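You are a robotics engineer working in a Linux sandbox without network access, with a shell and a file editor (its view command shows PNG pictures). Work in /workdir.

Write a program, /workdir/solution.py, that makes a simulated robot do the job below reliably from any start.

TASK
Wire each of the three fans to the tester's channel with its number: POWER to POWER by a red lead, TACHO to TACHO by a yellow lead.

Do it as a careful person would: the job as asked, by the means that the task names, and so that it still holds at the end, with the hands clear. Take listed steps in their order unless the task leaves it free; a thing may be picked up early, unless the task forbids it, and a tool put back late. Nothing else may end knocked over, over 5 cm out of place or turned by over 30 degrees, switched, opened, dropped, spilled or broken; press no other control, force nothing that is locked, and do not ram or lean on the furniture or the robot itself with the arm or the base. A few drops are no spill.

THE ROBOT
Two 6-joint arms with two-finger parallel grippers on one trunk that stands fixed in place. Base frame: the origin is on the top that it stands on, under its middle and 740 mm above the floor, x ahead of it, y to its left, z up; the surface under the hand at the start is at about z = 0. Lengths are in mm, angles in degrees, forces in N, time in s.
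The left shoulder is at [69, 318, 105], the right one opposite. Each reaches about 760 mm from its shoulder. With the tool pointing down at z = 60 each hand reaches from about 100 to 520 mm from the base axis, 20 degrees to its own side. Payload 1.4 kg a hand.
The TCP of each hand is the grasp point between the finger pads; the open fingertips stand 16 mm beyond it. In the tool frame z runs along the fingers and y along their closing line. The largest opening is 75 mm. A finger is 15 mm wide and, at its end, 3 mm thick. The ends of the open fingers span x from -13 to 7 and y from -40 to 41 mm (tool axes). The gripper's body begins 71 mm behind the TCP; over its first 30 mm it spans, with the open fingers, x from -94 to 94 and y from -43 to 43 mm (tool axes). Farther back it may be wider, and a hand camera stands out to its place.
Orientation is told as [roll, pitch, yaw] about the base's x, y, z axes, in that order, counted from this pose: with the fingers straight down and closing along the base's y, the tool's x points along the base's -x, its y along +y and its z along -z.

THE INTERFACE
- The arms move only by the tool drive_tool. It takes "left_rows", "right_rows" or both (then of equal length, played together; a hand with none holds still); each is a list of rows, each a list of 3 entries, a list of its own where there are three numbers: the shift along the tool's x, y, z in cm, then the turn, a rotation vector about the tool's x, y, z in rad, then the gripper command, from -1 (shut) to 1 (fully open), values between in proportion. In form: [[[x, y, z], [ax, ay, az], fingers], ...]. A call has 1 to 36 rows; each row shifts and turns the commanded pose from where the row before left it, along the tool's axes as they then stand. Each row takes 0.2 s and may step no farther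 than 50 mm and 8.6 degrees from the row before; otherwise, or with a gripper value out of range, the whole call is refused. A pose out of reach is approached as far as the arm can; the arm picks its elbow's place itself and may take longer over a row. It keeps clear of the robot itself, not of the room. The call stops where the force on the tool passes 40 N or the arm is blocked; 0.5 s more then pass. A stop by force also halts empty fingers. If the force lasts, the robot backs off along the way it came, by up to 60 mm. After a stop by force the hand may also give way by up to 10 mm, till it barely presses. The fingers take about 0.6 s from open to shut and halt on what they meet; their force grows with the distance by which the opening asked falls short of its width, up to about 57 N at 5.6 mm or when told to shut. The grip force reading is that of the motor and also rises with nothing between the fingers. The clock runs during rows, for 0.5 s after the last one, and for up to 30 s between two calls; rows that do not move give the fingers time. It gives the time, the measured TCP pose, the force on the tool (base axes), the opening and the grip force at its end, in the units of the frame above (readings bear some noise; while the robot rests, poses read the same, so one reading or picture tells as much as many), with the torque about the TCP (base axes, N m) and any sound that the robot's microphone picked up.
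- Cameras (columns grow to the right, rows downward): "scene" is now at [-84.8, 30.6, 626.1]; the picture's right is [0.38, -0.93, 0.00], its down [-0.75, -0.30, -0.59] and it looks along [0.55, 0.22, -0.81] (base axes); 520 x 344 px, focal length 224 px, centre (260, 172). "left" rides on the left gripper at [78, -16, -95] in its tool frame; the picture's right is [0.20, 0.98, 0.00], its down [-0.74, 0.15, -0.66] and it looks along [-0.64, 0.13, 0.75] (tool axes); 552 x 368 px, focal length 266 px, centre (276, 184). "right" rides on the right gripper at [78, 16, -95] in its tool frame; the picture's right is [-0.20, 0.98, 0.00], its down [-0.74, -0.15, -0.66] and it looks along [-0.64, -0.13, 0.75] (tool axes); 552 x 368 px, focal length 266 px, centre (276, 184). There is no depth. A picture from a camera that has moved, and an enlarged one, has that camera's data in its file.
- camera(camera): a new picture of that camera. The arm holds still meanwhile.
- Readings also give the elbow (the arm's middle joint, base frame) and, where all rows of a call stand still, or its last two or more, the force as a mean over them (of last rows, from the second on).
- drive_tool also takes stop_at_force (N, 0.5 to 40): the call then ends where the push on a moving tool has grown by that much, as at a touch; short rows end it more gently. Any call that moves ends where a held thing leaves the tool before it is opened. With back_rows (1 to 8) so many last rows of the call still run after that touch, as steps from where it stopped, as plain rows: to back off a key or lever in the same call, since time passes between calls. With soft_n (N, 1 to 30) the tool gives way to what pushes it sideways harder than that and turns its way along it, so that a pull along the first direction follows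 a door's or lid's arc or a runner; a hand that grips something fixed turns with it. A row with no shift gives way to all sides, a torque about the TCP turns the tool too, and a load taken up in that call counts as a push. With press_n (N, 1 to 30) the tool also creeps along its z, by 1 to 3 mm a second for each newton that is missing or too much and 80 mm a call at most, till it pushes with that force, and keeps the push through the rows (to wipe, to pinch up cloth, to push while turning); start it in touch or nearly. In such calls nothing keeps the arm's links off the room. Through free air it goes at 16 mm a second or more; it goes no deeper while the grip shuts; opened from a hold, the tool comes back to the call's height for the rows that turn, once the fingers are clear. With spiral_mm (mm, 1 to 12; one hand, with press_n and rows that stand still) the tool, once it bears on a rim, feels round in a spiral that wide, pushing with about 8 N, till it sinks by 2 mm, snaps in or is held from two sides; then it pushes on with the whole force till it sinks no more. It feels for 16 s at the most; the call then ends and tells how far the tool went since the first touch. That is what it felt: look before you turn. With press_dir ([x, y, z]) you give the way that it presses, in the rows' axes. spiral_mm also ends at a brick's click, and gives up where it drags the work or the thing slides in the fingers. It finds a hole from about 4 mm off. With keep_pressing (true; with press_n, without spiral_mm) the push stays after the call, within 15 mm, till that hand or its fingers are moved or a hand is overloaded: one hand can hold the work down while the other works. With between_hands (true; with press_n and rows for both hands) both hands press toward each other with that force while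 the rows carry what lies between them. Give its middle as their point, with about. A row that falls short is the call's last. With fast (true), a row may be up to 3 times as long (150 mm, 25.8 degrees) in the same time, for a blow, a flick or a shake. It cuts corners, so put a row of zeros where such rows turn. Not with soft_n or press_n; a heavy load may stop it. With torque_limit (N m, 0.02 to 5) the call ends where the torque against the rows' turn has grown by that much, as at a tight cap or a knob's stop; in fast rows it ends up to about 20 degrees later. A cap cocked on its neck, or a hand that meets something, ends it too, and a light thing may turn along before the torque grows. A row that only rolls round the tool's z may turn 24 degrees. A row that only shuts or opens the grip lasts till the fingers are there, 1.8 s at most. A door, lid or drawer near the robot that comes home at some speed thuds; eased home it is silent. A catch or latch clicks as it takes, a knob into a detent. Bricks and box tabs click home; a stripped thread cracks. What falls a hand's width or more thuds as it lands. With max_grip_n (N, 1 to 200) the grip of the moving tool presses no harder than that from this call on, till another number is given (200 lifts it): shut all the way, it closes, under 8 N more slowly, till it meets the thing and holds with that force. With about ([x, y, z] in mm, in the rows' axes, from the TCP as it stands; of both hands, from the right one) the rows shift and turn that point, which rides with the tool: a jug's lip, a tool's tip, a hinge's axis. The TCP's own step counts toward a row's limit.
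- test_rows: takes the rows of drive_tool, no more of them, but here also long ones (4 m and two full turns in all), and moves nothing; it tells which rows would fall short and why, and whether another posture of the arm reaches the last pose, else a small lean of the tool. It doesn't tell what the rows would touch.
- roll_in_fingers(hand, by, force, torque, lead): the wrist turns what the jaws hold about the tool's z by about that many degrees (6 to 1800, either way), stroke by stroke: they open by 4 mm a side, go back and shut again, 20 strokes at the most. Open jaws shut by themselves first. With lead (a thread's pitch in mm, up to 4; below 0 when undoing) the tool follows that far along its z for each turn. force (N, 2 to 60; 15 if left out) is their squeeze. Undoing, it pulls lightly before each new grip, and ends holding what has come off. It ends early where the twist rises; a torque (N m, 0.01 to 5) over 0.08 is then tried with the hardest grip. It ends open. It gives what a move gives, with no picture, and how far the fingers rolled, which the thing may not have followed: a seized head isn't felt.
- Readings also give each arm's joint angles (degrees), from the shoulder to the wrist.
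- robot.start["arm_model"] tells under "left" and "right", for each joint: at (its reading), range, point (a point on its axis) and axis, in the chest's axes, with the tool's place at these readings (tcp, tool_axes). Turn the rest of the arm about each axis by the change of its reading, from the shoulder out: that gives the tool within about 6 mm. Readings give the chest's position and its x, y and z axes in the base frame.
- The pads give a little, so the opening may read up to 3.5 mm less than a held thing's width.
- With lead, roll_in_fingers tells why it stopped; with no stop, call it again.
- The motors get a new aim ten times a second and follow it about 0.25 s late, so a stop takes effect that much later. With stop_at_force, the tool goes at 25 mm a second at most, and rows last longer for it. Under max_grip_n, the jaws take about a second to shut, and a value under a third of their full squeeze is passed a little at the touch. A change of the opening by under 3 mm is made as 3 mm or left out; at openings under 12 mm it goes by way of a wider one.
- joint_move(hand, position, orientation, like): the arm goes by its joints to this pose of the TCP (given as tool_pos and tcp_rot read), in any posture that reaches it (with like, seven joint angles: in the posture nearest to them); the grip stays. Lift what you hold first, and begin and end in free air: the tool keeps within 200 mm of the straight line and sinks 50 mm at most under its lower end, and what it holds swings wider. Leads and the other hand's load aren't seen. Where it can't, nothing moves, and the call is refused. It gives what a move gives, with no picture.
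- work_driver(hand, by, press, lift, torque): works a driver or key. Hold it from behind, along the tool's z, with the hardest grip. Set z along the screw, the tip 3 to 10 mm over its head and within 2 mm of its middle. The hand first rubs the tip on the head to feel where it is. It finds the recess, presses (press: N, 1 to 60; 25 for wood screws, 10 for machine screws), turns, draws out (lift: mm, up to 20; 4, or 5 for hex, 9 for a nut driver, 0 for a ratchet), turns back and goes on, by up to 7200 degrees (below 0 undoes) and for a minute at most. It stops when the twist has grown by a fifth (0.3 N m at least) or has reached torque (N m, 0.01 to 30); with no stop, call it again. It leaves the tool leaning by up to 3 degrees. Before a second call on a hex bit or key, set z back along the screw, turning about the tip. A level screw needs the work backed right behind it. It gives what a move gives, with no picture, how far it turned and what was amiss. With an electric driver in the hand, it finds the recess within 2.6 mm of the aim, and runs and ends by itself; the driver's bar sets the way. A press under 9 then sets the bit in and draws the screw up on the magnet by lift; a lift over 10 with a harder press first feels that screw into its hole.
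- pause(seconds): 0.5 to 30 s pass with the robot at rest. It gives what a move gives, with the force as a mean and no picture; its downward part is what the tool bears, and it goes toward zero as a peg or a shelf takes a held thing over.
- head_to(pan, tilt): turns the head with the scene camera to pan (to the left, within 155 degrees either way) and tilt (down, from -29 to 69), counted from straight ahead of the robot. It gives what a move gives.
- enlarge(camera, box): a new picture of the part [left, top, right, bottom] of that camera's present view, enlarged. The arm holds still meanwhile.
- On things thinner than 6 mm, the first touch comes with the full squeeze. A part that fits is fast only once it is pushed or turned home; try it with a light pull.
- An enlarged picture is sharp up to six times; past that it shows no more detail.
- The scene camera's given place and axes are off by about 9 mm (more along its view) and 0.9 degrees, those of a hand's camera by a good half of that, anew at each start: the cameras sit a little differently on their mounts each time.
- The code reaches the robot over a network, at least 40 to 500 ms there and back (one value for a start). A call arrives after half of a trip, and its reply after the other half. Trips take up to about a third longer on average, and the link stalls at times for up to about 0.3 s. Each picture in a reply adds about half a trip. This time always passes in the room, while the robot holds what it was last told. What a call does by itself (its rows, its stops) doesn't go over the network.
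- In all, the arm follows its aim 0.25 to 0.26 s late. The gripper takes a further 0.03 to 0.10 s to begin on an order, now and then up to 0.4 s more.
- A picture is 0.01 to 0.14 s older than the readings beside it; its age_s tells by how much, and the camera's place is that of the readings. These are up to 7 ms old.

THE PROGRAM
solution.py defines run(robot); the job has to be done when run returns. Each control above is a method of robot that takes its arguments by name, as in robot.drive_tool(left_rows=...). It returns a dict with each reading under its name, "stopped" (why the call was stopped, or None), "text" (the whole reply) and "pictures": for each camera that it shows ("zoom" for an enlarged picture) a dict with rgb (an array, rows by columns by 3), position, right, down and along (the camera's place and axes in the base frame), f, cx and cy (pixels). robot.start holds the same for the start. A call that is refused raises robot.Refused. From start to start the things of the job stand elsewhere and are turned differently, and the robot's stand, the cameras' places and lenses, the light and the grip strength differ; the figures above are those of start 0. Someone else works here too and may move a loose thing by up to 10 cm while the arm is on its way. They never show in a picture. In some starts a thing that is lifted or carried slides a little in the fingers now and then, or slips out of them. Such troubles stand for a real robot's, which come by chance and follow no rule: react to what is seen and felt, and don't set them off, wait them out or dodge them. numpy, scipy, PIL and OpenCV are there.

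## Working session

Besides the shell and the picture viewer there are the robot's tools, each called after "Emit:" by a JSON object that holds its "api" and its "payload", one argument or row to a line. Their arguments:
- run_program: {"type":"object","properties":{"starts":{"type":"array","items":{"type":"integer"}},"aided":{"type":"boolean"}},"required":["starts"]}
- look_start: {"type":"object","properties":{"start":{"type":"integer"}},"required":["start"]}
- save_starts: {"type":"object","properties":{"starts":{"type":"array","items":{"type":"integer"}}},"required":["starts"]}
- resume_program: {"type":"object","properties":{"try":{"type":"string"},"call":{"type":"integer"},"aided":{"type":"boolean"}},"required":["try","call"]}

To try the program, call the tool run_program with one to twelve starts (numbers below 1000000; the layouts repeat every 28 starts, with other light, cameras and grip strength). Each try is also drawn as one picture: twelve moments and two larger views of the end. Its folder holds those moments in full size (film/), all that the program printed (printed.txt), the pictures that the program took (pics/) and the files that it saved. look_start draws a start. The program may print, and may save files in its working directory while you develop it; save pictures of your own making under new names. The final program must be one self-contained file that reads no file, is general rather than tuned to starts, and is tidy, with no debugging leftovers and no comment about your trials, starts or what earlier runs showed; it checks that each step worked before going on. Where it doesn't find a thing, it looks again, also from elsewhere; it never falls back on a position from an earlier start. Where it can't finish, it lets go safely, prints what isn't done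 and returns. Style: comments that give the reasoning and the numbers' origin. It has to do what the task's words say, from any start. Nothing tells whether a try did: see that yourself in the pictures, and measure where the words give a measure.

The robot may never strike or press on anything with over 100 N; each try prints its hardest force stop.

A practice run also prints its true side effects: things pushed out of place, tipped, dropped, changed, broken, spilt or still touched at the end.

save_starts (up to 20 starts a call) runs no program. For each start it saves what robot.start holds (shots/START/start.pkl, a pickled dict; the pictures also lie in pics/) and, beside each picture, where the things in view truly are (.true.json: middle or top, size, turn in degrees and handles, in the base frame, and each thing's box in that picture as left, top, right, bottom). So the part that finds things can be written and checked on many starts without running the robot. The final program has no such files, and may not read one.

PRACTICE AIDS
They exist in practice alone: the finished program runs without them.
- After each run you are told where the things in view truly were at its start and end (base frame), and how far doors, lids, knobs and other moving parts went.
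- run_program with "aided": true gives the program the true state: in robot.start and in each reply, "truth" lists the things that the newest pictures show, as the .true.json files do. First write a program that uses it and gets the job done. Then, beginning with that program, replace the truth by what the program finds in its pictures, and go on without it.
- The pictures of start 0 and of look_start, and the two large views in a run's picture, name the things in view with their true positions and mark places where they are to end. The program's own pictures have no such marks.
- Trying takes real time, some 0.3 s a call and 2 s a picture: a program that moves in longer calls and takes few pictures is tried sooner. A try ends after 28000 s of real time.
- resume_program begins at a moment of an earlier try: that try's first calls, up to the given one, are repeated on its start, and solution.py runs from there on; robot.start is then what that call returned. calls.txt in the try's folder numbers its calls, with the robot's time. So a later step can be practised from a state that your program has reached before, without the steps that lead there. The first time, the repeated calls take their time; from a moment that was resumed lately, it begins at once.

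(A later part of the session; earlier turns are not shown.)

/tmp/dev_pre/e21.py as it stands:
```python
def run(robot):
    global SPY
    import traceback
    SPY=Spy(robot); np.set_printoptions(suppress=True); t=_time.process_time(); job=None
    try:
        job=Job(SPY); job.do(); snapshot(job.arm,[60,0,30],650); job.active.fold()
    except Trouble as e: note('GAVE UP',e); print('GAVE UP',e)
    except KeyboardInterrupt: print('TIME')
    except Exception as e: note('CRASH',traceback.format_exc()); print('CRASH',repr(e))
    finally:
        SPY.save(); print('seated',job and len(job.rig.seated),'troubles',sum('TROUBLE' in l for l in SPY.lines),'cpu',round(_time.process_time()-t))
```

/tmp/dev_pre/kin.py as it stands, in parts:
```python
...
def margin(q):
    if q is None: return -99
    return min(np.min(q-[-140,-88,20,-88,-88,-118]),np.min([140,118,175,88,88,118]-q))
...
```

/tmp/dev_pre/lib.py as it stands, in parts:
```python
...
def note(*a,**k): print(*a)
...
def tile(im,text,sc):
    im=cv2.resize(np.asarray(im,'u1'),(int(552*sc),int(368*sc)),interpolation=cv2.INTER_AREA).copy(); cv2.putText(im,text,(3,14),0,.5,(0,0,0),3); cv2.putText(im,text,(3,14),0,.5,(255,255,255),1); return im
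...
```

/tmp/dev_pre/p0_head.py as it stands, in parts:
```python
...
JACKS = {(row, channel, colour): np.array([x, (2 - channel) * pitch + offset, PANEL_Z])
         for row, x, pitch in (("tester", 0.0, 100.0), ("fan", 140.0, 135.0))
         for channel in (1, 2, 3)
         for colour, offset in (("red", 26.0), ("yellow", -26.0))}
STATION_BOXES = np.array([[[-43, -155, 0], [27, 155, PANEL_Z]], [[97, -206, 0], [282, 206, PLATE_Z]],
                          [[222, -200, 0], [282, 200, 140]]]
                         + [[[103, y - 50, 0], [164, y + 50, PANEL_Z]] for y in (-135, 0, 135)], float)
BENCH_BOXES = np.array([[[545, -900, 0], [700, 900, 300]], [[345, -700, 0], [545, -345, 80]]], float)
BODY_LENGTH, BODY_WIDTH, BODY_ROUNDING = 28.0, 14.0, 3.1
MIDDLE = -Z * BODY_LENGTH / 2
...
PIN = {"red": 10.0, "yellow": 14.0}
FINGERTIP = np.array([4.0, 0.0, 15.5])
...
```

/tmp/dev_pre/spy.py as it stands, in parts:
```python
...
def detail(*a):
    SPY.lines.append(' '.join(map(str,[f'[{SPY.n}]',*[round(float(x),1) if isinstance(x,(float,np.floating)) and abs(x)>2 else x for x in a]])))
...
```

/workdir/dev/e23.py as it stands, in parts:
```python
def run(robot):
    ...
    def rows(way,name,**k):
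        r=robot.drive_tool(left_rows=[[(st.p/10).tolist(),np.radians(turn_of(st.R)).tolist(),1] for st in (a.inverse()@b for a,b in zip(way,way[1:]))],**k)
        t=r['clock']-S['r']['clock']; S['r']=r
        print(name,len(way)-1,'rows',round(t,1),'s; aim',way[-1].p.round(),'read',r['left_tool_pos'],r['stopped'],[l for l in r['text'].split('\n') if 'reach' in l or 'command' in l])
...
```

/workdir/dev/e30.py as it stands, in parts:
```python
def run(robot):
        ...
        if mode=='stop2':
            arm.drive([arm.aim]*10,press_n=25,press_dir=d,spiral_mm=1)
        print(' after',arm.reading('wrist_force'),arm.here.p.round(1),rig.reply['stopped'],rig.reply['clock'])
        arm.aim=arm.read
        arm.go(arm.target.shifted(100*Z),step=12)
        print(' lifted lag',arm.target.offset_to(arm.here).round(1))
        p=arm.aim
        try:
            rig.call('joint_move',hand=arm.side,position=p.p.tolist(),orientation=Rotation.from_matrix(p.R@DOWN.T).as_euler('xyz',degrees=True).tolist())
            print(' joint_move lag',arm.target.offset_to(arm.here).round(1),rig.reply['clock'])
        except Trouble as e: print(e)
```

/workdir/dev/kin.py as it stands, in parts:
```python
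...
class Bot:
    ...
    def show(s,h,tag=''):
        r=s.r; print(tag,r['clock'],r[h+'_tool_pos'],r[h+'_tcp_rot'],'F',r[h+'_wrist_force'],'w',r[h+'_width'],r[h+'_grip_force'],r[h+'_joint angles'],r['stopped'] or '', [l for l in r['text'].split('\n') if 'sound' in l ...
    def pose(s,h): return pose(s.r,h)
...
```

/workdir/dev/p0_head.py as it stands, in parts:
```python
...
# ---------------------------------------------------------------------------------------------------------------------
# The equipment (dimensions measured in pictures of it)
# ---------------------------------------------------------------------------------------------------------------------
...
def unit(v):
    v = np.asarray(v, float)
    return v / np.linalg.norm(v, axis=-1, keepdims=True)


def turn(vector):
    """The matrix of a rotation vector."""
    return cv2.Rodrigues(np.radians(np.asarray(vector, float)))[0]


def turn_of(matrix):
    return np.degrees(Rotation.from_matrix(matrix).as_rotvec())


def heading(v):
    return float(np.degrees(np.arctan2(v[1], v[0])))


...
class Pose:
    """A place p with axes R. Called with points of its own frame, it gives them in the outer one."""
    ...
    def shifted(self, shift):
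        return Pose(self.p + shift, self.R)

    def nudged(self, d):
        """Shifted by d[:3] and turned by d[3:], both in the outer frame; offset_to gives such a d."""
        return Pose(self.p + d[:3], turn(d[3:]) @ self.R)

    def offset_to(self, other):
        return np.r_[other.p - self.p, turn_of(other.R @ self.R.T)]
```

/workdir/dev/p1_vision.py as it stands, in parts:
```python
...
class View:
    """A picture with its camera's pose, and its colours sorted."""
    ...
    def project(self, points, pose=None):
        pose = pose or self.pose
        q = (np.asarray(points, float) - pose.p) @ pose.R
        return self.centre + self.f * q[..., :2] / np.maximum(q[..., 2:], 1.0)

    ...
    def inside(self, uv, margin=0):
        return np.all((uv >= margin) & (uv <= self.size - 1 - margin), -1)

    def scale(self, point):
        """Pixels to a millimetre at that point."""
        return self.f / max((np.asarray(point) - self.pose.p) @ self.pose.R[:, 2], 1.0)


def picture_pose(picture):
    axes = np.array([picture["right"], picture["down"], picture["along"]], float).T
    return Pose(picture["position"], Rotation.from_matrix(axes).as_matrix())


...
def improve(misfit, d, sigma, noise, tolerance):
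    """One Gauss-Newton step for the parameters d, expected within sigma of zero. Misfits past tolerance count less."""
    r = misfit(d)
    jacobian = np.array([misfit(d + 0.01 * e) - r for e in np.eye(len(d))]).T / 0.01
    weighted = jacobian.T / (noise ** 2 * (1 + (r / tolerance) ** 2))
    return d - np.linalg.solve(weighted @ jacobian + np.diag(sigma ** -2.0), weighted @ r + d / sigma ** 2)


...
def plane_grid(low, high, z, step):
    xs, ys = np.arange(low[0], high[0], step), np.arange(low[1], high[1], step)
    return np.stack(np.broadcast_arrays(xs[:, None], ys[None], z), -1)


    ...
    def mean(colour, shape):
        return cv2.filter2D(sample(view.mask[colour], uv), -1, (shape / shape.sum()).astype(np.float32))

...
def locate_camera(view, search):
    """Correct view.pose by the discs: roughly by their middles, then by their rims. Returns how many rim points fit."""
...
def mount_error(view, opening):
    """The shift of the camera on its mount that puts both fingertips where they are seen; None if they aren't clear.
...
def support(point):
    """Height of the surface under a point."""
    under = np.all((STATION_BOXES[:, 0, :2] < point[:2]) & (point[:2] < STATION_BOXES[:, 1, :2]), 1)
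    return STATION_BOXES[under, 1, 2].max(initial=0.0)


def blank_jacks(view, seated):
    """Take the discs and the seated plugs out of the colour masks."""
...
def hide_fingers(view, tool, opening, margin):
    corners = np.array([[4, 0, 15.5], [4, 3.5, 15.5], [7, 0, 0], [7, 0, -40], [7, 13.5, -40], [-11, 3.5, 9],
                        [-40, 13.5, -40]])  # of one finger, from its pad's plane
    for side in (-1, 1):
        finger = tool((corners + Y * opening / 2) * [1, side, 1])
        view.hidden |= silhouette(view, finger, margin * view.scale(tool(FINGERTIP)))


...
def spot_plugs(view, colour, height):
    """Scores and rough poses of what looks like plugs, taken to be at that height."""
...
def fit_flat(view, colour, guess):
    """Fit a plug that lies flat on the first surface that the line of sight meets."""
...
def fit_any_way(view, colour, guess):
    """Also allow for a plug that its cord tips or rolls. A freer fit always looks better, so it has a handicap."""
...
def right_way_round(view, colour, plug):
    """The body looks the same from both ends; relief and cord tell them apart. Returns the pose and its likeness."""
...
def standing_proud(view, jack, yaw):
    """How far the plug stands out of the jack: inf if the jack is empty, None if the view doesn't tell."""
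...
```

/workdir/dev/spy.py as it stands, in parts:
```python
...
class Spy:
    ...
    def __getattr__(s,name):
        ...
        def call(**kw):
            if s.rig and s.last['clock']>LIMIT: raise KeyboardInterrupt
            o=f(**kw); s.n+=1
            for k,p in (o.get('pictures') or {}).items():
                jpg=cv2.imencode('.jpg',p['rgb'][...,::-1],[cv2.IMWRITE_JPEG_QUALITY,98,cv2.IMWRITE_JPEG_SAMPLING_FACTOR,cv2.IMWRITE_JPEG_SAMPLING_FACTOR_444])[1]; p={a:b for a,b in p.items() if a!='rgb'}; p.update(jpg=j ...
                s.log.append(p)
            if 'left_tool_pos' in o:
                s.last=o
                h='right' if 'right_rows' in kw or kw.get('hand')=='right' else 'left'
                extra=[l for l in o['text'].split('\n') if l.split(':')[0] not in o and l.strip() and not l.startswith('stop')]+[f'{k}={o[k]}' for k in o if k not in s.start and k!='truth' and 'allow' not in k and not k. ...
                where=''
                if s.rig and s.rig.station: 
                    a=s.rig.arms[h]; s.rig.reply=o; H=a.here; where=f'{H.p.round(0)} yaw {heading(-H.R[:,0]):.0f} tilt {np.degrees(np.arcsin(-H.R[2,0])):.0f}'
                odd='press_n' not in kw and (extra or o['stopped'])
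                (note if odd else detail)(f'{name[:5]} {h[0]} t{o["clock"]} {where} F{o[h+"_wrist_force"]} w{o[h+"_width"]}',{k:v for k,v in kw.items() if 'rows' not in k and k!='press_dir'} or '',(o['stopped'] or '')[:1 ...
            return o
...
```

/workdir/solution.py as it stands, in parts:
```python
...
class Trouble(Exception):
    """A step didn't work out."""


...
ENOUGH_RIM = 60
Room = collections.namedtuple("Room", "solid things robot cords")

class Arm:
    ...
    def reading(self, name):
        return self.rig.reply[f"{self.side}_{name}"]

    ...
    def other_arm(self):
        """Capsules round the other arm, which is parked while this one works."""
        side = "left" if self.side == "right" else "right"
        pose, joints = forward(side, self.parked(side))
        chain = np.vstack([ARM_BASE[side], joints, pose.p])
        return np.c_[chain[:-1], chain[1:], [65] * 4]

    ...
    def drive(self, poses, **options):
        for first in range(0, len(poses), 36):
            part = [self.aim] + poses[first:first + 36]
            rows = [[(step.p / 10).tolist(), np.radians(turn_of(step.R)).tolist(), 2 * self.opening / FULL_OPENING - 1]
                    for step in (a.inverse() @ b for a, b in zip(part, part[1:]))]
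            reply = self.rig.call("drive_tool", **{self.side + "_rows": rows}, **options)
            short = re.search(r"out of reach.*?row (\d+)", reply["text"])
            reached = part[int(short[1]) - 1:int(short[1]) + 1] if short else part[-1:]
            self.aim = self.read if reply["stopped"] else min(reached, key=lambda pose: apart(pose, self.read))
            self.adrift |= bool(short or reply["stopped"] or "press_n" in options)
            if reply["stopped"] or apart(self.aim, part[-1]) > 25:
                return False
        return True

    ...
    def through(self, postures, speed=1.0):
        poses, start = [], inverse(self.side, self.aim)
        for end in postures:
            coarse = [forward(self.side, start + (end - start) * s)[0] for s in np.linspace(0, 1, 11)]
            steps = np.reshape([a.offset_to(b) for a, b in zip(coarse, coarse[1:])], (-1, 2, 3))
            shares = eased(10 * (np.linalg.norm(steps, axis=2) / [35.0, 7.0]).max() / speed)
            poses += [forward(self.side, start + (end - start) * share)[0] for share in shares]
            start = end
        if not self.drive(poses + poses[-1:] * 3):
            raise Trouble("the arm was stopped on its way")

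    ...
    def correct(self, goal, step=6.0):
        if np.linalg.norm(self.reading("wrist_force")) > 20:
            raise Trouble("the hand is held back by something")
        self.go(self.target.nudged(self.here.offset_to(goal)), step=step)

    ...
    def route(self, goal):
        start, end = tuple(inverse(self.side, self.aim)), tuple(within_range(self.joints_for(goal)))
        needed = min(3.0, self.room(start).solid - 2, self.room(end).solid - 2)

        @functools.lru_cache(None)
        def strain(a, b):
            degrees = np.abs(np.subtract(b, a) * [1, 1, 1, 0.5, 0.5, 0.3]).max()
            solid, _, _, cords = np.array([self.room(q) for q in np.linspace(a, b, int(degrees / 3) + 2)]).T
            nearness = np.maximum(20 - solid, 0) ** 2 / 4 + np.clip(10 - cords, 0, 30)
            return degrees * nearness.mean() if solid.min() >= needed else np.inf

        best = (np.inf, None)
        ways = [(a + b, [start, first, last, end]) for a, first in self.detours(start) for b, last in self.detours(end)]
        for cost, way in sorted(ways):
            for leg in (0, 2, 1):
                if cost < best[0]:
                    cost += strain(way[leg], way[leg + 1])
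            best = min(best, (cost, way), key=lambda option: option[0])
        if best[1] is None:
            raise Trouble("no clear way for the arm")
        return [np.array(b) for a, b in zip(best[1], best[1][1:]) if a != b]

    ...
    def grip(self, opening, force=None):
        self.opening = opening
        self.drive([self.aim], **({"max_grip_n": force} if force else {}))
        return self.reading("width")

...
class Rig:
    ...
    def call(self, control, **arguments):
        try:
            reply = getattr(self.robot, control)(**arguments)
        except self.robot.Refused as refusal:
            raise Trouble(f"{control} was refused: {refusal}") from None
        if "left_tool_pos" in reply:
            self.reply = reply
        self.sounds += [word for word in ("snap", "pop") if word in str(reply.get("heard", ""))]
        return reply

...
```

```bash
cd /workdir/dev; cat > p2_arm.py <<'EOF'


# ---------------------------------------------------------------------------------------------------------------------
# The arms
# ---------------------------------------------------------------------------------------------------------------------

# Links and ranges are those of robot.start["arm_model"]. The six joints: swing, shoulder, elbow, and the wrist's pitch,
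# yaw and roll. The elbow's range ends short of the stretched arm, where the soft joints can't be steered finely.
ARM_BASE = {"left": np.array([60.0, 300.0, 105.0]), "right": np.array([60.0, -300.0, 105.0])}
SHOULDER, UPPER_ARM, FOREARM, FOREARM_BEND, WRIST = 20.0, 264.0, 252.2, 13.76, 74.0
WRIST_TO_TCP = np.array([44.0, 0.0, 166.3])
JOINT_RANGE = np.array([[-140, -88, 32, -88, -88, -118], [140, 118, 175, 88, 88, 118]])
FOLDED = np.array([-35.0, 112.0, 84.0, 0.0, 0.0])  # all but the swing: the hand drawn in, well above the cords
DOWN = np.diag([-1.0, 1.0, -1.0])  # the tool's axes at zero roll, pitch and yaw
FULL_OPENING = 75.0
# Capsules, by two ends and a radius, measured in pictures: the trunk, the head's mast, the arms' bases and their feet.
ROBOT_BODY = np.array([[0, 0, 0, 0, 0, 60, 65], [0, 0, 150, -110, 0, 600, 25]]
                      + [[x, y, 0, x, y, 120, 55] for x, y, _ in ARM_BASE.values()]
                      + [[x, y - 72, 35, x, y + 72, 35, 52] for x, y, _ in ARM_BASE.values()])
UPPER_ARM_RADIUS = 52

# Clearances: from the fixed things, from the robot itself, the lesser of these (solid), and from the wired cords.
Room = collections.namedtuple("Room", "solid things robot cords")


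class Trouble(Exception):
    """A step didn't work out."""


SETBACKS = (Trouble, ValueError, IndexError, cv2.error)  # a fit to a useless picture may end in one of the last three


def tool_axes(yaw, tilt=0.0):
    """Fingers down, then tilted toward the heading yaw; the camera is on the other side."""
    return turn(Z * yaw) @ turn(-Y * tilt) @ DOWN


def forward(side, q):
    """The tool's pose, and the places of the elbow and the two wrist joints."""
    swing = turn(Z * q[0])
    slopes = np.radians([q[1], q[1] + q[2] - FOREARM_BEND, q[1] + q[2] + q[3]])
    links = np.array([np.sin(slopes), 0 * slopes, np.cos(slopes)]).T * [[UPPER_ARM], [FOREARM], [WRIST]]
    joints = ARM_BASE[side] + (SHOULDER * X + np.cumsum(links, 0)) @ swing.T
    axes = swing @ turn(Y * (q[1] + q[2] + q[3])) @ turn(X * q[4]) @ turn(Z * q[5])
    return Pose(joints[-1] + axes @ WRIST_TO_TCP, axes), joints


def inverse(side, pose):
    """The joint angles, elbow up, whatever their ranges."""
    wrist = pose(-WRIST_TO_TCP) - ARM_BASE[side]
    swing = heading(wrist)
    m = turn(-Z * swing) @ pose.R
    slope = (np.degrees(np.arctan2(m[0, 2], m[2, 2])) + 45) % 360 - 45
    r = np.hypot(*wrist[:2]) - SHOULDER - WRIST * np.sin(np.radians(slope))
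    z = wrist[2] - WRIST * np.cos(np.radians(slope))
    cosine = np.clip((r * r + z * z - UPPER_ARM ** 2 - FOREARM ** 2) / (2 * UPPER_ARM * FOREARM), -1, 1)
    bend = np.arccos(cosine)
    lift = np.degrees(np.arctan2(r, z) - np.arctan2(FOREARM * np.sin(bend), UPPER_ARM + FOREARM * cosine))
    elbow = np.degrees(bend) + FOREARM_BEND
    return np.array([swing, lift, elbow, slope - lift - elbow, np.degrees(np.arcsin(np.clip(-m[1, 2], -1, 1))),
                     np.degrees(np.arctan2(m[1, 0], m[1, 1]))])


def slack(q):
    """The least travel that any joint has left."""
    return float(min((q - JOINT_RANGE[0]).min(), (JOINT_RANGE[1] - q).min()))


def within_range(q, margin=1):
    """Shoulder and wrist each make up for half of what the elbow lacks, so that the hand falls short but doesn't dive."""
    overstretch = max(JOINT_RANGE[0, 2] + margin - q[2], 0)
    q = q + overstretch * np.array([0, -0.5, 1, -0.5, 0, 0])
    return np.clip(q, JOINT_RANGE[0] + margin, JOINT_RANGE[1] - margin)


def eased(steps):
    """Shares of a way, gentle at both ends, with no stride longer than 1 / steps."""
    n = int(steps * np.pi / 2) + 1
    return (1 - np.cos(np.pi * np.arange(1, n + 1) / n)) / 2


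def straight(start, goal, step):
    d = start.offset_to(goal)
    steps = max(np.linalg.norm(d[:3]) / step, np.linalg.norm(d[3:]) / min(7.0, step))  # a row may turn 8.6 degrees
    return [start.nudged(d * share) for share in eased(steps)]


def apart(a, b):
    """A degree counts as the 3.5 mm by which it moves the wrist."""
    return np.linalg.norm(a.offset_to(b) * [1, 1, 1, 3.5, 3.5, 3.5])


def box_distance(points, boxes):
    d = np.abs(points[:, None] - boxes.mean(1)) - np.ptp(boxes, axis=1) / 2
    return (np.linalg.norm(np.maximum(d, 0), axis=-1) + np.minimum(d.max(-1), 0)).min(1)


def capsule_distance(points, capsules):
    offsets, spans = points[:, None] - capsules[:, :3], capsules[:, 3:6] - capsules[:, :3]
    shares = np.clip((offsets * spans).sum(-1) / (spans ** 2).sum(-1), 0, 1)
    return (np.linalg.norm(offsets - shares[..., None] * spans, axis=-1) - capsules[:, 6]).min(1)


class Arm:
    """One arm with its hand and camera.

    read (the reading) and aim (the sum of all rows sent) are tool poses in the robot's own terms. here and target are
    what these truly amount to in the station's frame, by the errors that the camera has revealed so far.
    """

    def __init__(self, rig, side):
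        self.rig, self.side = rig, side
        self.aim = self.read
        self.adrift = False  # whether the robot's commanded pose may have parted from aim
        self.opening = FULL_OPENING
        self.held = None  # the held plug's pose in the tool frame
        picture = rig.call("camera", camera=side)["pictures"][side]
        self.mount = self.read.inverse() @ picture_pose(picture)
        self.lens = View(picture, self.mount)
        self.errors = np.zeros(9)  # of the six joints' readings, and of the station's x, y and yaw
        self.sightings = []

    # ----- Where the arm is

    def reading(self, name):
        return self.rig.reply[f"{self.side}_{name}"]

    @property
    def read(self):
        angles = Rotation.from_euler("xyz", self.reading("tcp_rot"), degrees=True)
        return Pose(self.reading("tool_pos"), angles.as_matrix() @ DOWN)

    def station(self, errors=None):
        e = self.errors if errors is None else errors
        return self.rig.station.nudged(np.array([e[6], e[7], 0, 0, 0, e[8]]))

    def place(self, q, errors=None):
        e = self.errors if errors is None else errors
        return self.station(e).inverse() @ forward(self.side, q + e[:6])[0]

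    def joints_for(self, goal):
        return inverse(self.side, self.station() @ goal) - self.errors[:6]

    @property
    def joints(self):
        return inverse(self.side, self.read)

    @property
    def here(self):
        return self.place(self.joints)

    @property
    def target(self):
        return self.place(inverse(self.side, self.aim))

    @property
    def base(self):
        return self.station().inverse()(ARM_BASE[self.side])

    def look(self, point=None, span=None):
        """A picture; with a point, enlarged to about span mm across it."""
        here = self.here
        picture = self.rig.picture(self.side, self.lens, None if point is None else here.inverse()(point), span)
        return View(picture, here @ self.mount)

    def orient(self, search=30):
        """Take a picture, and learn from the discs in it where the hand is. Returns it, and whether that worked."""
        view = self.look()
        located = locate_camera(view, search) >= ENOUGH_RIM
        if located:
            self.learn(view.pose @ self.mount.inverse())
        view.pose = self.here @ self.mount
        return view, located

    def learn(self, seen):
        """Fit the errors to the last sightings of the hand.

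        They change with posture and load, so the newest sighting is met exactly; older ones, good for some 4 mm and a
        degree, tell how to share it among the joints. The priors are the stated errors of arm and scene camera.
        """
        self.sightings = self.sightings[-15:] + [(self.joints, seen)]
        noise = np.tile([4.0] * 3 + [1.0] * 3, (len(self.sightings), 1))
        noise[-1] /= 30

        def misfit(e):
            return (np.array([pose.offset_to(self.place(q, e)) for q, pose in self.sightings]) / noise).ravel()

        for _ in range(2):
            self.errors = improve(misfit, self.errors, np.array([2.0] * 6 + [12, 12, 1.5]), 1.0, 1e3)

    def calibrate(self):
        """Find the camera's place on the hand by the open fingertips; before a dark background, turn and look again."""
        for offset in (0, 25, -25, 50, -50):
            self.fold(offset)
            view = self.look(self.here(FINGERTIP), 150)
            view.pose = self.mount
            error = mount_error(view, self.reading("width"))
            if error is not None:
                self.mount = self.lens.pose = self.mount.shifted(error)
                return

    # ----- What it must keep clear of

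    def spheres(self, opening=None):
        """The hand as spheres in the tool frame (centre, radius): fingers, body, wrist, camera, and the held plug."""
        w = (self.opening if opening is None else opening) / 2
        finger = [[5, w + 2, 14, 2], [-11, w + 2, 8, 2], [0, w + 5, -15, 7], [-22, w + 5, -15, 7],
                  [-3, w + 12, -42, 10], [-45, w + 12, -42, 10],
                  [-8, 29, -72, 18], [-44, 29, -72, 18], [-80, 29, -72, 18]]
        camera = self.mount.p + [7, 0, -9]
        rest = [[-44, 0, -120, 35], [-44, 0, -166, 40], [*camera, 18], [45, camera[1], -112, 8]]
        if self.held and opening is None:
            rest += [[*self.held([0, 0, z]), 7] for z in (-10, 7)]
        return np.vstack([finger, np.array(finger) * [1, -1, 1, 1], rest])

    def parked(self, side, offset=0.0):
        """Drawn in, and turned outward square to the station, so that neither hand nor elbow is near it."""
        bearing = heading(self.rig.station([100, 0, 0]) - ARM_BASE[side])
        return np.r_[np.clip(bearing + 90 * np.sign(ARM_BASE[side][1]) + offset, -130, 130), FOLDED]

    @functools.cached_property
    def other_arm(self):
        """Capsules round the other arm, which is parked while this one works."""
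        side = "left" if self.side == "right" else "right"
        pose, joints = forward(side, self.parked(side))
        chain = np.vstack([ARM_BASE[side], joints, pose.p])
        return np.c_[chain[:-1], chain[1:], [65] * 4]

    def room(self, q, opening=None):
        """The clearances in that posture; with an opening given, those of the bare hand."""
        pose, joints = forward(self.side, q + self.errors[:6])
        spheres = self.spheres(opening)
        points = np.vstack([pose(spheres[:, :3]), joints, (joints[0] + joints[1]) / 2])
        radii = np.r_[spheres[:, 3], 45, 45, 45, 35]
        upper_arm = np.r_[ARM_BASE[self.side] + turn(Z * q[0]) @ X * SHOULDER, joints[0], UPPER_ARM_RADIUS]
        robot = np.r_[capsule_distance(points[:-4], np.vstack([ROBOT_BODY, upper_arm])) - radii[:-4],
                      capsule_distance(points, self.other_arm) - radii]
        points = self.station().inverse()(points)
        # The fingertips are steered by sight and have to work near walls and on the mat, so they need no margin.
        boxes = box_distance(points, self.rig.obstacles) - radii + 6 * (radii < 3)
        things = min(boxes.min(), (points[:, 2] - radii)[radii > 7].min())
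        return Room(min(things, robot.min()), things, robot.min(), (box_distance(points, self.rig.cords) - radii).min())

    # ----- Moving

    def drive(self, poses, **options):
        """Send the poses (in the robot's terms) as rows. Returns whether the arm got through them."""
        for first in range(0, len(poses), 36):
            part = [self.aim] + poses[first:first + 36]
            fingers = 2 * self.opening / FULL_OPENING - 1
            rows = [[(step.p / 10).tolist(), np.radians(turn_of(step.R)).tolist(), fingers]
                    for step in (a.inverse() @ b for a, b in zip(part, part[1:]))]
            reply = self.rig.call("drive_tool", **{self.side + "_rows": rows}, **options)
            # A stop resets the commanded pose to the measured one; a row that falls short ends the call near that row.
            short = re.search(r"out of reach.*?row (\d+)", reply["text"])
            reached = part[int(short[1]) - 1:int(short[1]) + 1] if short else part[-1:]
            self.aim = self.read if reply["stopped"] else min(reached, key=lambda pose: apart(pose, self.read))
            self.adrift |= bool(short or reply["stopped"] or "press_n" in options)
            if reply["stopped"] or apart(self.aim, part[-1]) > 25:
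                return False
        return True

    def regain_aim(self):
        """Rows are relative, so an unknown offset would stay for good; a joint move is absolute and clears it."""
        angles = Rotation.from_matrix(self.aim.R @ DOWN.T).as_euler("xyz", degrees=True)
        with contextlib.suppress(Trouble):
            reply = self.rig.call("joint_move", hand=self.side, position=self.aim.p.tolist(),
                                  orientation=angles.tolist(), like=list(self.reading("joint angles")))
            self.adrift = bool(reply["stopped"])
        if self.adrift and self.rig.reply["stopped"]:
            self.aim = self.read

    def go(self, *goals, step=20.0):
        """In straight lines, by step mm a row at most; two rows at rest let the arm catch up."""
        poses, start = [], self.aim
        for goal in goals:
            poses += straight(start, forward(self.side, within_range(self.joints_for(goal)))[0], step)
            start = poses[-1]
        if not self.drive(poses + poses[-1:] * 2):
            raise Trouble("the arm was stopped")

    def correct(self, goal, step=6.0):
        """Move the aim by what the hand still lacks, which makes up for sag and friction."""
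        if np.linalg.norm(self.reading("wrist_force")) > 20:  # more than friction: going on would only add to it
            raise Trouble("the hand is held back by something")
        self.go(self.target.nudged(self.here.offset_to(goal)), step=step)

    def through(self, postures, speed=1.0):
        """In straight lines of the joints, which keeps them in range; 35 mm and 7 degrees are safely within a row."""
        poses, start = [], inverse(self.side, self.aim)
        for end in postures:
            coarse = [forward(self.side, start + (end - start) * s)[0] for s in np.linspace(0, 1, 11)]
            steps = np.reshape([a.offset_to(b) for a, b in zip(coarse, coarse[1:])], (-1, 2, 3))
            shares = eased(10 * (np.linalg.norm(steps, axis=2) / [35.0, 7.0]).max() / speed)
            poses += [forward(self.side, start + (end - start) * share)[0] for share in shares]
            start = end
        if not self.drive(poses + poses[-1:] * 3):
            raise Trouble("the arm was stopped on its way")

    def detours(self, q):
        """Postures by way of which the arm may leave or reach q, with their costs. Lifting a plug drags its lead."""
        pose, lift_cost = forward(self.side, q)[0], 4 if self.held else 0.4
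        found = [(0, q), (5000, np.r_[q[0], FOLDED])]
        for up, inward in ((30, 0), (70, 0), (120, 0), (180, 0), (250, 0), (20, 60), (90, 120), (180, 190)):
            aside = inverse(self.side, pose.shifted(turn(Z * q[0]) @ [-inward, 0, up]))
            found.append((up * lift_cost + inward * 15, within_range(aside, 4)))
        return [(cost, tuple(posture)) for cost, posture in found]

    def route(self, goal):
        """The postures of the best way that touches nothing solid; it keeps 20 mm off, and off the cords, if it can."""
        start, end = tuple(inverse(self.side, self.aim)), tuple(within_range(self.joints_for(goal)))
        needed = min(3.0, self.room(start).solid - 2, self.room(end).solid - 2)

        @functools.lru_cache(None)
        def strain(a, b):
            degrees = np.abs(np.subtract(b, a) * [1, 1, 1, 0.5, 0.5, 0.3]).max()  # the wrist has shorter levers
            solid, _, _, cords = np.array([self.room(q) for q in np.linspace(a, b, int(degrees / 3) + 2)]).T
            nearness = np.maximum(20 - solid, 0) ** 2 / 4 + np.clip(10 - cords, 0, 30)
            return degrees * nearness.mean() if solid.min() >= needed else np.inf

        best = (np.inf, None)
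        ways = [(a + b, [start, first, last, end]) for a, first in self.detours(start) for b, last in self.detours(end)]
        for cost, way in sorted(ways):
            for leg in (0, 2, 1):
                if cost < best[0]:
                    cost += strain(way[leg], way[leg + 1])
            best = min(best, (cost, way), key=lambda option: option[0])
        if best[1] is None:
            raise Trouble("no clear way for the arm")
        return [np.array(b) for a, b in zip(best[1], best[1][1:]) if a != b]

    def travel(self, goal, speed=1.0):
        if self.adrift:
            self.regain_aim()
        self.through(self.route(goal), speed)

    def fold(self, offset=0.0):
        self.travel(self.place(np.r_[inverse(self.side, self.aim)[0], FOLDED]))
        self.through([self.parked(self.side, offset)])

    def grip(self, opening, force=None):
        self.opening = opening
        self.drive([self.aim], **({"max_grip_n": force} if force else {}))

    def holds(self, thicker_than):
        return self.opening == 0 and thicker_than < self.reading("width") < 22  # a plug with a cord beside it at most


class Rig:
    """The robot, and what is known of the station."""

    def __init__(self, robot):
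        self.robot, self.reply = robot, robot.start
        self.station = None  # in the base frame, as the scene camera saw it
        self.seated = {}  # jack: the hand's yaw with which its plug went in
        self.proud = {}  # jack: how far its plug was seen to stand out
        self.snaps = self.pops = 0  # a plug snaps as it goes home and pops as it comes out
        self.arms = {side: Arm(self, side) for side in ARM_BASE}

    def call(self, control, **arguments):
        try:
            reply = getattr(self.robot, control)(**arguments)
        except self.robot.Refused as refusal:
            raise Trouble(f"{control} was refused: {refusal}") from None
        if "left_tool_pos" in reply:
            self.reply = reply
        heard = str(reply.get("heard", ""))
        self.snaps += "snap" in heard
        self.pops += "pop" in heard
        return reply

    def picture(self, camera, lens, point, span):
        if point is None:
            return self.call("camera", camera=camera)["pictures"][camera]
        half = lens.size / 2 * np.clip(span * lens.scale(point) / lens.size[0], 1 / 6, 1)  # sharp up to six times
        middle = np.clip(lens.project(point), half, lens.size - half)
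        box = np.r_[middle - half, middle + half].round().astype(int).tolist()
        return self.call("enlarge", camera=camera, box=box)["pictures"]["zoom"]

    @property
    def obstacles(self):
        """The fixed things, and the seated plugs with their reliefs and the stiff beginning of their cords."""
        plugs = [[JACKS[jack] - [9, 9, 0], JACKS[jack] + [9, 9, 45]] for jack in self.seated]
        return np.vstack([STATION_BOXES, BENCH_BOXES, np.reshape(plugs, (-1, 2, 3))])

    @property
    def cords(self):
        """The space that the wired cords may take: they arch up from their plugs, toward the fans and outward."""
        arches = [np.sort([place - [20, 25 * np.sign(place[1]), 0], place + [90, 90 * np.sign(place[1]), 120]], 0)
                  for place in map(JACKS.get, self.seated)]
        return np.vstack([BENCH_BOXES, np.reshape(arches, (-1, 2, 3))])
EOF
cat > p3_look.py <<'EOF'


# ---------------------------------------------------------------------------------------------------------------------
# Looking round with the hand's camera
# ---------------------------------------------------------------------------------------------------------------------

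# A view's worth by its angle from the vertical. A plug's place on the mat is best seen from above; its height in a jack
# from the side, but not so flat that others are in front.
FROM_ABOVE = ([37, 66], [1, 0])
FROM_THE_SIDE = ([25, 40, 55, 68], [0, 1, 1, 0])
HOME = 2.5  # the most that a seated plug seems to stand out; one caught at the detent or on a cord stands out 3.5 mm


class Plug:
    """A loose plug as it was seen. It is sure if the camera's own place was checked in the same picture."""

    def __init__(self, colour, pose, quality):
        self.colour, self.pose, self.quality = colour, pose, quality
        self.sure = True

    @property
    def p(self):
        return self.pose(MIDDLE)

    @property
    def axis(self):
        return self.pose.R[:, 2]


def places(low, high):
    """Where a plug's middle may be, over that part of the bench."""
    points = plane_grid(low, high, 0, 35).reshape(-1, 3)
    points[:, 2] = [support(point) + BODY_WIDTH / 2 for point in points]
    return points[(points[:, 2] < 60) & (box_distance(points, BENCH_BOXES) > 0)]


def in_sight(arm, pose, points, slant):
    """How well the camera would see each point (0 to 1), past the fingers, the station and the arm's base."""
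    camera = pose @ arm.mount
    uv = arm.lens.project(points, camera)
    tips = arm.lens.project(FINGERTIP + np.outer([-1, 1], Y) * (arm.opening / 2))
    below = uv[:, 1] - tips[:, 1].min()  # the fingers fill a wedge that widens from their tips down the picture
    fingers = (below > -12) & (np.abs(uv[:, 0] - tips[:, 0].mean()) < 110 + 0.9 * below)
    sight = camera.p - points
    distance = np.linalg.norm(sight, axis=1)
    along = points[:, None] + sight[:, None] * np.array([0.08, 0.15, 0.25, 0.35, 0.5])[:, None]
    hidden = (box_distance(along.reshape(-1, 3), STATION_BOXES) < 8).reshape(len(points), -1).any(1)
    hidden |= (np.linalg.norm(along[..., :2] - arm.base[:2], axis=2) < 55).any(1)
    ahead = -sight @ camera.R[:, 2] > 0
    seen_at = np.degrees(np.arccos(sight[:, 2] / distance))
    quality = np.interp(seen_at, *slant) * np.clip(330 / distance, 0, 1)  # at 330 mm a plug is 11 pixels wide
    return quality * (arm.lens.inside(uv, 20) & ahead & ~fingers & ~hidden)


def viewpoint(arm, points, weights, slant=FROM_ABOVE, tried=()):
    """The tool's pose for the best look at the points, away from the places tried; and how well it sees each."""
    centre = np.average(points, 0, weights)
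    directions = [(0, 0)] + list(itertools.product((18, 36, 50), range(0, 360, 30)))
    now, best = arm.joints, (0.0, None, None)
    # First with their centre in the free upper middle of the picture; if that shows little, also off to a side.
    for distances, pixels in (((260, 340), [(276, 105)]), ((200, 300, 400), [(130, 120), (276, 70), (420, 120)])):
        for distance, pixel, (off_vertical, bearing) in itertools.product(distances, pixels, directions):
            ray = unit(np.r_[(pixel - arm.lens.centre) / arm.lens.f, 1])
            aimed = turn(unit(np.cross(ray, Z)) * np.degrees(np.arccos(ray[2])))
            for roll in range(0, 360, 20):
                axes = turn(Z * bearing) @ turn(Y * (180 - off_vertical)) @ turn(Z * roll)
                camera = Pose(centre - distance * axes[:, 2], axes @ aimed)
                pose = camera @ arm.mount.inverse()
                q = arm.joints_for(pose)
                if slack(q) < 6 or pose.p[2] < 130:  # the fingers stay above seated plugs and heaped cords
                    continue
                seen = in_sight(arm, pose, points, slant)
                novelty = min([1] + [0.1 + np.linalg.norm(camera.p - place) / 120 for place in tried])
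                worth = np.average(seen, weights=weights) * novelty * (1 - np.abs(q - now).max() / 1500)
                if worth > best[0] and np.all(np.greater(arm.room(q), Room(solid=0, things=30, robot=15, cords=30))):
                    best = (worth, pose, seen)
        if best[0] > 0.2:
            break
    if best[1] is None:
        raise Trouble("no place to look from")
    return best[1:]


def see_plugs(arm, view, known, wanted):
    """The loose plugs in a view. A doubtful one of a wanted colour gets an enlarged picture of its own."""
    blank_jacks(view, arm.rig.seated)
    hide_fingers(view, arm.here, arm.opening, 1.5)
    found = []
    for colour in PIN:
        for score, guess in spot_plugs(view, colour, BODY_WIDTH / 2):
            if box_distance(guess(MIDDLE)[None], BENCH_BOXES)[0] < 0:
                continue
            pose, quality = fit_flat(view, colour, guess)
            uv = view.project(guess(MIDDLE))
            seen_before = any(np.linalg.norm(view.project(other.p) - uv) < 12 * view.scale(other.p)
                              for other in known if other.colour == colour and other.quality > 0.85)
            # Over 1.15, there is more of a plug than a patch of colour, which the station has plenty of.
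            likely = score > 1.15 or box_distance(guess(MIDDLE)[None], STATION_BOXES)[0] > 35
            if quality > 0.7 and score > 1.15:
                found.append(Plug(colour, pose, quality))
            elif colour in wanted and likely and not seen_before and np.linalg.norm(guess.p - view.pose.p) < 450:
                close = arm.look(guess(MIDDLE), 110)
                blank_jacks(close, arm.rig.seated)
                hide_fingers(close, arm.here, arm.opening, 1.5)
                pose, quality = fit_any_way(close, colour, guess)
                pose, score = right_way_round(close, colour, pose)
                detail("doubt", round(score, 2), Plug(colour, pose, quality))
                if quality > 0.5 and score > 1.1:
                    found.append(Plug(colour, pose, quality))
    return found


def merged(known, seen):
    """Of two sightings of one plug the better counts.

    Two plugs can't be nearer than their width. But a sighting that isn't sure may be off by some 5 degrees at 400 mm.
    """
    plugs = known
    for plug in seen:
        vague = [other for other in known if not (plug.sure and other.sure) and plug.axis @ other.axis > 0.95]
        off = {other: np.linalg.norm(plug.p - other.p) for other in plugs if other.colour == plug.colour}
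        same = sorted((other for other in off if off[other] < (36 if other in vague else 12)), key=off.get)[:1]
        plugs = [other for other in plugs if other not in same]
        plugs.append(max(same + [plug], key=lambda plug: (plug.sure, plug.quality)))
    return plugs


def survey(arm, points, weights, wanted, enough):
    """Look for plugs from up to six places, each chosen for what the others haven't shown, till enough are found."""
    plugs, tried = [], []
    arm.opening = FULL_OPENING
    for count in range(1, 7):
        pose, seen = viewpoint(arm, points, weights, tried=tried)
        arm.travel(pose)
        view, located = arm.orient()
        tried.append(view.pose.p)
        found = see_plugs(arm, view, plugs, wanted)
        for plug in found:
            plug.sure = located
        plugs = merged(plugs, found)
        if enough(plugs, count):
            break
        weights = weights * ((1 - seen) ** 2 + 0.01)
    note("survey", count, plugs)
    return plugs


def verify(arm, seated):
    """Measure how far these plugs stand out of their jacks, and put that on record. Returns those that weren't seen.

    A cord that touches a plug's outline can make it seem higher, so it takes two views to call one proud.
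    """
    heights, tried = {jack: [] for jack in seated}, []
    arm.opening = FULL_OPENING
    for count in range(10):
        jacks = [jack for jack, found in heights.items() if len(found) < 2 and min(found, default=np.inf) > HOME]
        if not jacks:
            break
        points = np.array([JACKS[jack] + Z * BODY_LENGTH for jack in jacks])
        weights = np.ones(len(jacks))
        weights[count % len(jacks)] += len(jacks) * (count > 1)  # after two views for all, favour each in turn
        try:
            pose, seen = viewpoint(arm, points, weights, FROM_THE_SIDE, tried)
        except Trouble:
            break
        arm.travel(pose)
        view, located = arm.orient()
        tried.append(view.pose.p)
        for jack, point, worth in zip(jacks, points, seen):
            if worth > 0.15 and located:
                height = standing_proud(arm.look(point - 10 * Z, 100), jack, arm.rig.seated[jack])
                heights[jack] += [] if height is None else [height]
    note("inspect", len(tried), " ".join(f"{j[0][0]}{j[1]}{j[2][0]}{np.round(h, 1)}" for j, h in heights.items()))
    for jack, found in heights.items():
        if found:
            arm.rig.proud.pop(jack, None)
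        if found and min(found) == np.inf:
            del arm.rig.seated[jack]
        elif len(found) > 1 and min(found) > HOME:
            arm.rig.proud[jack] = min(found)
    return [jack for jack, found in heights.items() if not found]
EOF
python3 - <<'EOF'
import pickle
s=pickle.load(open('/workdir/shots/0/start.pkl','rb'))
for j in s['arm_model']['left']['joints'] if 'joints' in s['arm_model']['left'] else s['arm_model']['left'].items(): print(j)
EOF
```

```text
('at', [-62.19, 21.33, 0.0, 82.85, 74.48, 89.99, -62.0])
('range', [[-148.0, 173.0], [-88.0, 118.0], [0.0, 0.0], [2.0, 175.0], [-88.0, 88.0], [2.0, 178.0], [-118.0, 118.0]])
('point', [[60.0, 300.0, -40.9], [69.4, 317.7, 0.0], [69.4, 317.7, 0.0], [114.2, 402.6, 245.9], [231.8, 625.7, 244.1], [251.0, 662.2, 171.0], [233.0, 628.0, 134.8]])
('axis', [[0.0, 0.0, -1.0], [-0.8845, 0.4665, 0.0], [0.0, 0.0, 0.0], [-0.8845, 0.4665, 0.0], [-0.8845, 0.4665, 0.0], [0.4664, 0.8843, 0.0234], [-0.011, -0.0206, 0.9997]])
('slides', [False, False, False, False, False, False, False])
('tcp', [190.4, 630.5, 3.4])
('tool_axes', [[-0.9999, -0.0033, -0.0111], [-0.0036, 0.9998, 0.0206], [0.011, 0.0206, -0.9997]])
```

```bash
cd /workdir/dev; ls -la; wc -l p[0-9]_*.py spy.py lib.py e21.py; cat mk.sh; cat p0_head.py
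```

```text
total 180
drwxr-xr-x 3 agent agent  4096 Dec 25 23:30 .
drwxr-xr-x 8 agent agent  4096 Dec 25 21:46 ..
-rw-r--r-- 1 agent agent   487 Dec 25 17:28 e20.py
-rw-r--r-- 1 agent agent   591 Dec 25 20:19 e21.py
-rw-r--r-- 1 agent agent  1683 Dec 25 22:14 e22.py
-rw-r--r-- 1 agent agent  1028 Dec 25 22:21 e23.py
-rw-r--r-- 1 agent agent  1719 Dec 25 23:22 e30.py
-rw-r--r-- 1 agent agent   670 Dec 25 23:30 e31.py
-rw-r--r-- 1 agent agent  1738 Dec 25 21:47 e_res.py
-rw-r--r-- 1 agent agent   115 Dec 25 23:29 ed.py
-rw-r--r-- 1 agent agent  5469 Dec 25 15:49 kin.py
-rw-r--r-- 1 agent agent  2429 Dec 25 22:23 lib.py
-rwxr-xr-x 1 agent agent    70 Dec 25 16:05 mk.sh
-rw-r--r-- 1 agent agent  1268 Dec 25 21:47 mkres.py
-rw-r--r-- 1 agent agent  1281 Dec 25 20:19 names.py
drwxr-xr-x 2 agent agent  4096 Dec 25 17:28 old
-rw-r--r-- 1 agent agent  5134 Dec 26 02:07 p0_head.py
-rw-r--r-- 1 agent agent 24500 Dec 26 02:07 p1_vision.py
-rw-r--r-- 1 agent agent 19677 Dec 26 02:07 p2_arm.py
-rw-r--r-- 1 agent agent  9215 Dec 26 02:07 p3_look.py
-rw-r--r-- 1 agent agent 20399 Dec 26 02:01 p4_skills.py
-rw-r--r-- 1 agent agent 12213 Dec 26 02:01 p5_job.py
-rw-r--r-- 1 agent agent   753 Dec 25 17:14 snaps.py
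-rw-r--r-- 1 agent agent  3225 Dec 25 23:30 spy.py
-rw-r--r-- 1 agent agent  1754 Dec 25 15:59 stations.pkl
-rw-r--r-- 1 agent agent   222 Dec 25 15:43 t_kin.py
  116 p0_head.py
  476 p1_vision.py
  391 p2_arm.py
  181 p3_look.py
  425 p4_skills.py
  273 p5_job.py
   52 spy.py
   39 lib.py
   11 e21.py
 1964 total
#!/bin/sh
cd /workdir/dev; cat p[0-9]_*.py spy.py $1 > ../solution.py
"""Wires three fans to a run-in tester: POWER to POWER by a red lead, TACHO to TACHO by a yellow one.

Lead by lead, from the middle channel outward, so that no wired cord lies across a later jack:
  1. Find the lead with the hand's camera, and pick one plug up by the rear of its body.
  2. Lift the whole lead, so that its other end comes down on open mat.
  3. A plug picked off the mat lies across the fingers: swing it in line with them against the tester's wall.
  4. Push it into the fan's jack till it snaps. Then the same with the other end and the tester's jack.
At the end the plugs are inspected from the side, and one that stands proud is pulled and plugged anew.

The arms' readings are millimetres and degrees off, while a pin has to meet its hole within a millimetre or two.
So all fine moves are steered by the hand's camera: it gets its own place from the coloured discs round the jacks,
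and the place of the held plug from that plug's outline.

Lengths are in mm, angles in degrees, forces in N. Planners compare their options by costs, whose weights only rank
them: about one point for a millimetre of missing clearance or a degree of missing joint travel, more where it is scarce.
"""
import collections
import contextlib
import functools
import itertools
import re

import cv2
import numpy as np
from scipy.spatial.transform import Rotation

X, Y, Z = np.eye(3)


# ---------------------------------------------------------------------------------------------------------------------
# The equipment (dimensions measured in pictures of it)
# ---------------------------------------------------------------------------------------------------------------------

# The tester and the fans' stand are screwed down as one "station". Its frame, in which all is planned: the origin is on
# the mat under the middle of the tester's jacks, x points to the fans, y to the left. Both rows are numbered 1 to 3
# from the left, with POWER left of TACHO; each jack faces up, in a disc of its lead's colour.
PANEL_Z, PLATE_Z = 45.0, 5.0
DISC_RADIUS = 12.55
JACKS = {(row, channel, colour): np.array([x, (2 - channel) * pitch + offset, PANEL_Z])
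         for row, x, pitch in (("tester", 0.0, 100.0), ("fan", 140.0, 135.0))
         for channel in (1, 2, 3)
         for colour, offset in (("red", 26.0), ("yellow", -26.0))}
# Boxes, by two corners: the tester, the stand's plate, the row of fans, and the three blocks with the fans' jacks.
STATION_BOXES = np.array([[[-43, -155, 0], [27, 155, PANEL_Z]], [[97, -206, 0], [282, 206, PLATE_Z]],
                          [[222, -200, 0], [282, 200, 140]]]
                         + [[[103, y - 50, 0], [164, y + 50, PANEL_Z]] for y in (-135, 0, 135)], float)
# The back of the bench and its far right corner, where bins and other things stand: kept clear of, and not searched.
BENCH_BOXES = np.array([[[545, -900, 0], [700, 900, 300]], [[345, -700, 0], [545, -345, 80]]], float)

# A plug is a rounded square body with a pin in front and a black, tapered strain relief behind. Its frame has the
# origin where the pin leaves the body, and z along the pin.
BODY_LENGTH, BODY_WIDTH, BODY_ROUNDING = 28.0, 14.0, 3.1
MIDDLE = -Z * BODY_LENGTH / 2
RELIEF_LENGTH, RELIEF_RADII = 10.0, (4.4, 2.6)
CORD_RADIUS = 2.2
PIN = {"red": 10.0, "yellow": 14.0}

# In the tool frame. The fingers taper to a point, which lies a little to the camera's side of the tool's axis.
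FINGERTIP = np.array([4.0, 0.0, 15.5])


def name_of(jack):
    row, channel, colour = jack
    return f"{'POWER' if colour == 'red' else 'TACHO'} of {'fan' if row == 'fan' else 'channel'} {channel}"


# ---------------------------------------------------------------------------------------------------------------------
# Geometry
# ---------------------------------------------------------------------------------------------------------------------

def unit(v):
    v = np.asarray(v, float)
    return v / np.linalg.norm(v, axis=-1, keepdims=True)


def turn(vector):
    """The matrix of a rotation vector."""
    return cv2.Rodrigues(np.radians(np.asarray(vector, float)))[0]


def turn_of(matrix):
    return np.degrees(Rotation.from_matrix(matrix).as_rotvec())


def heading(v):
    return float(np.degrees(np.arctan2(v[1], v[0])))


def wrap(angle):
    return (angle + 180) % 360 - 180


class Pose:
    """A place p with axes R. Called with points of its own frame, it gives them in the outer one."""

    def __init__(self, p, R):
        self.p, self.R = np.array(p, float), R

    def __matmul__(self, other):
        return Pose(self.p + self.R @ other.p, self.R @ other.R)

    def __call__(self, points):
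        return np.asarray(points, float) @ self.R.T + self.p

    def inverse(self):
        return Pose(-self.R.T @ self.p, self.R.T)

    def shifted(self, shift):
        return Pose(self.p + shift, self.R)

    def nudged(self, d):
        """Shifted by d[:3] and turned by d[3:], both in the outer frame; offset_to gives such a d."""
        return Pose(self.p + d[:3], turn(d[3:]) @ self.R)

    def offset_to(self, other):
        return np.r_[other.p - self.p, turn_of(other.R @ self.R.T)]
```

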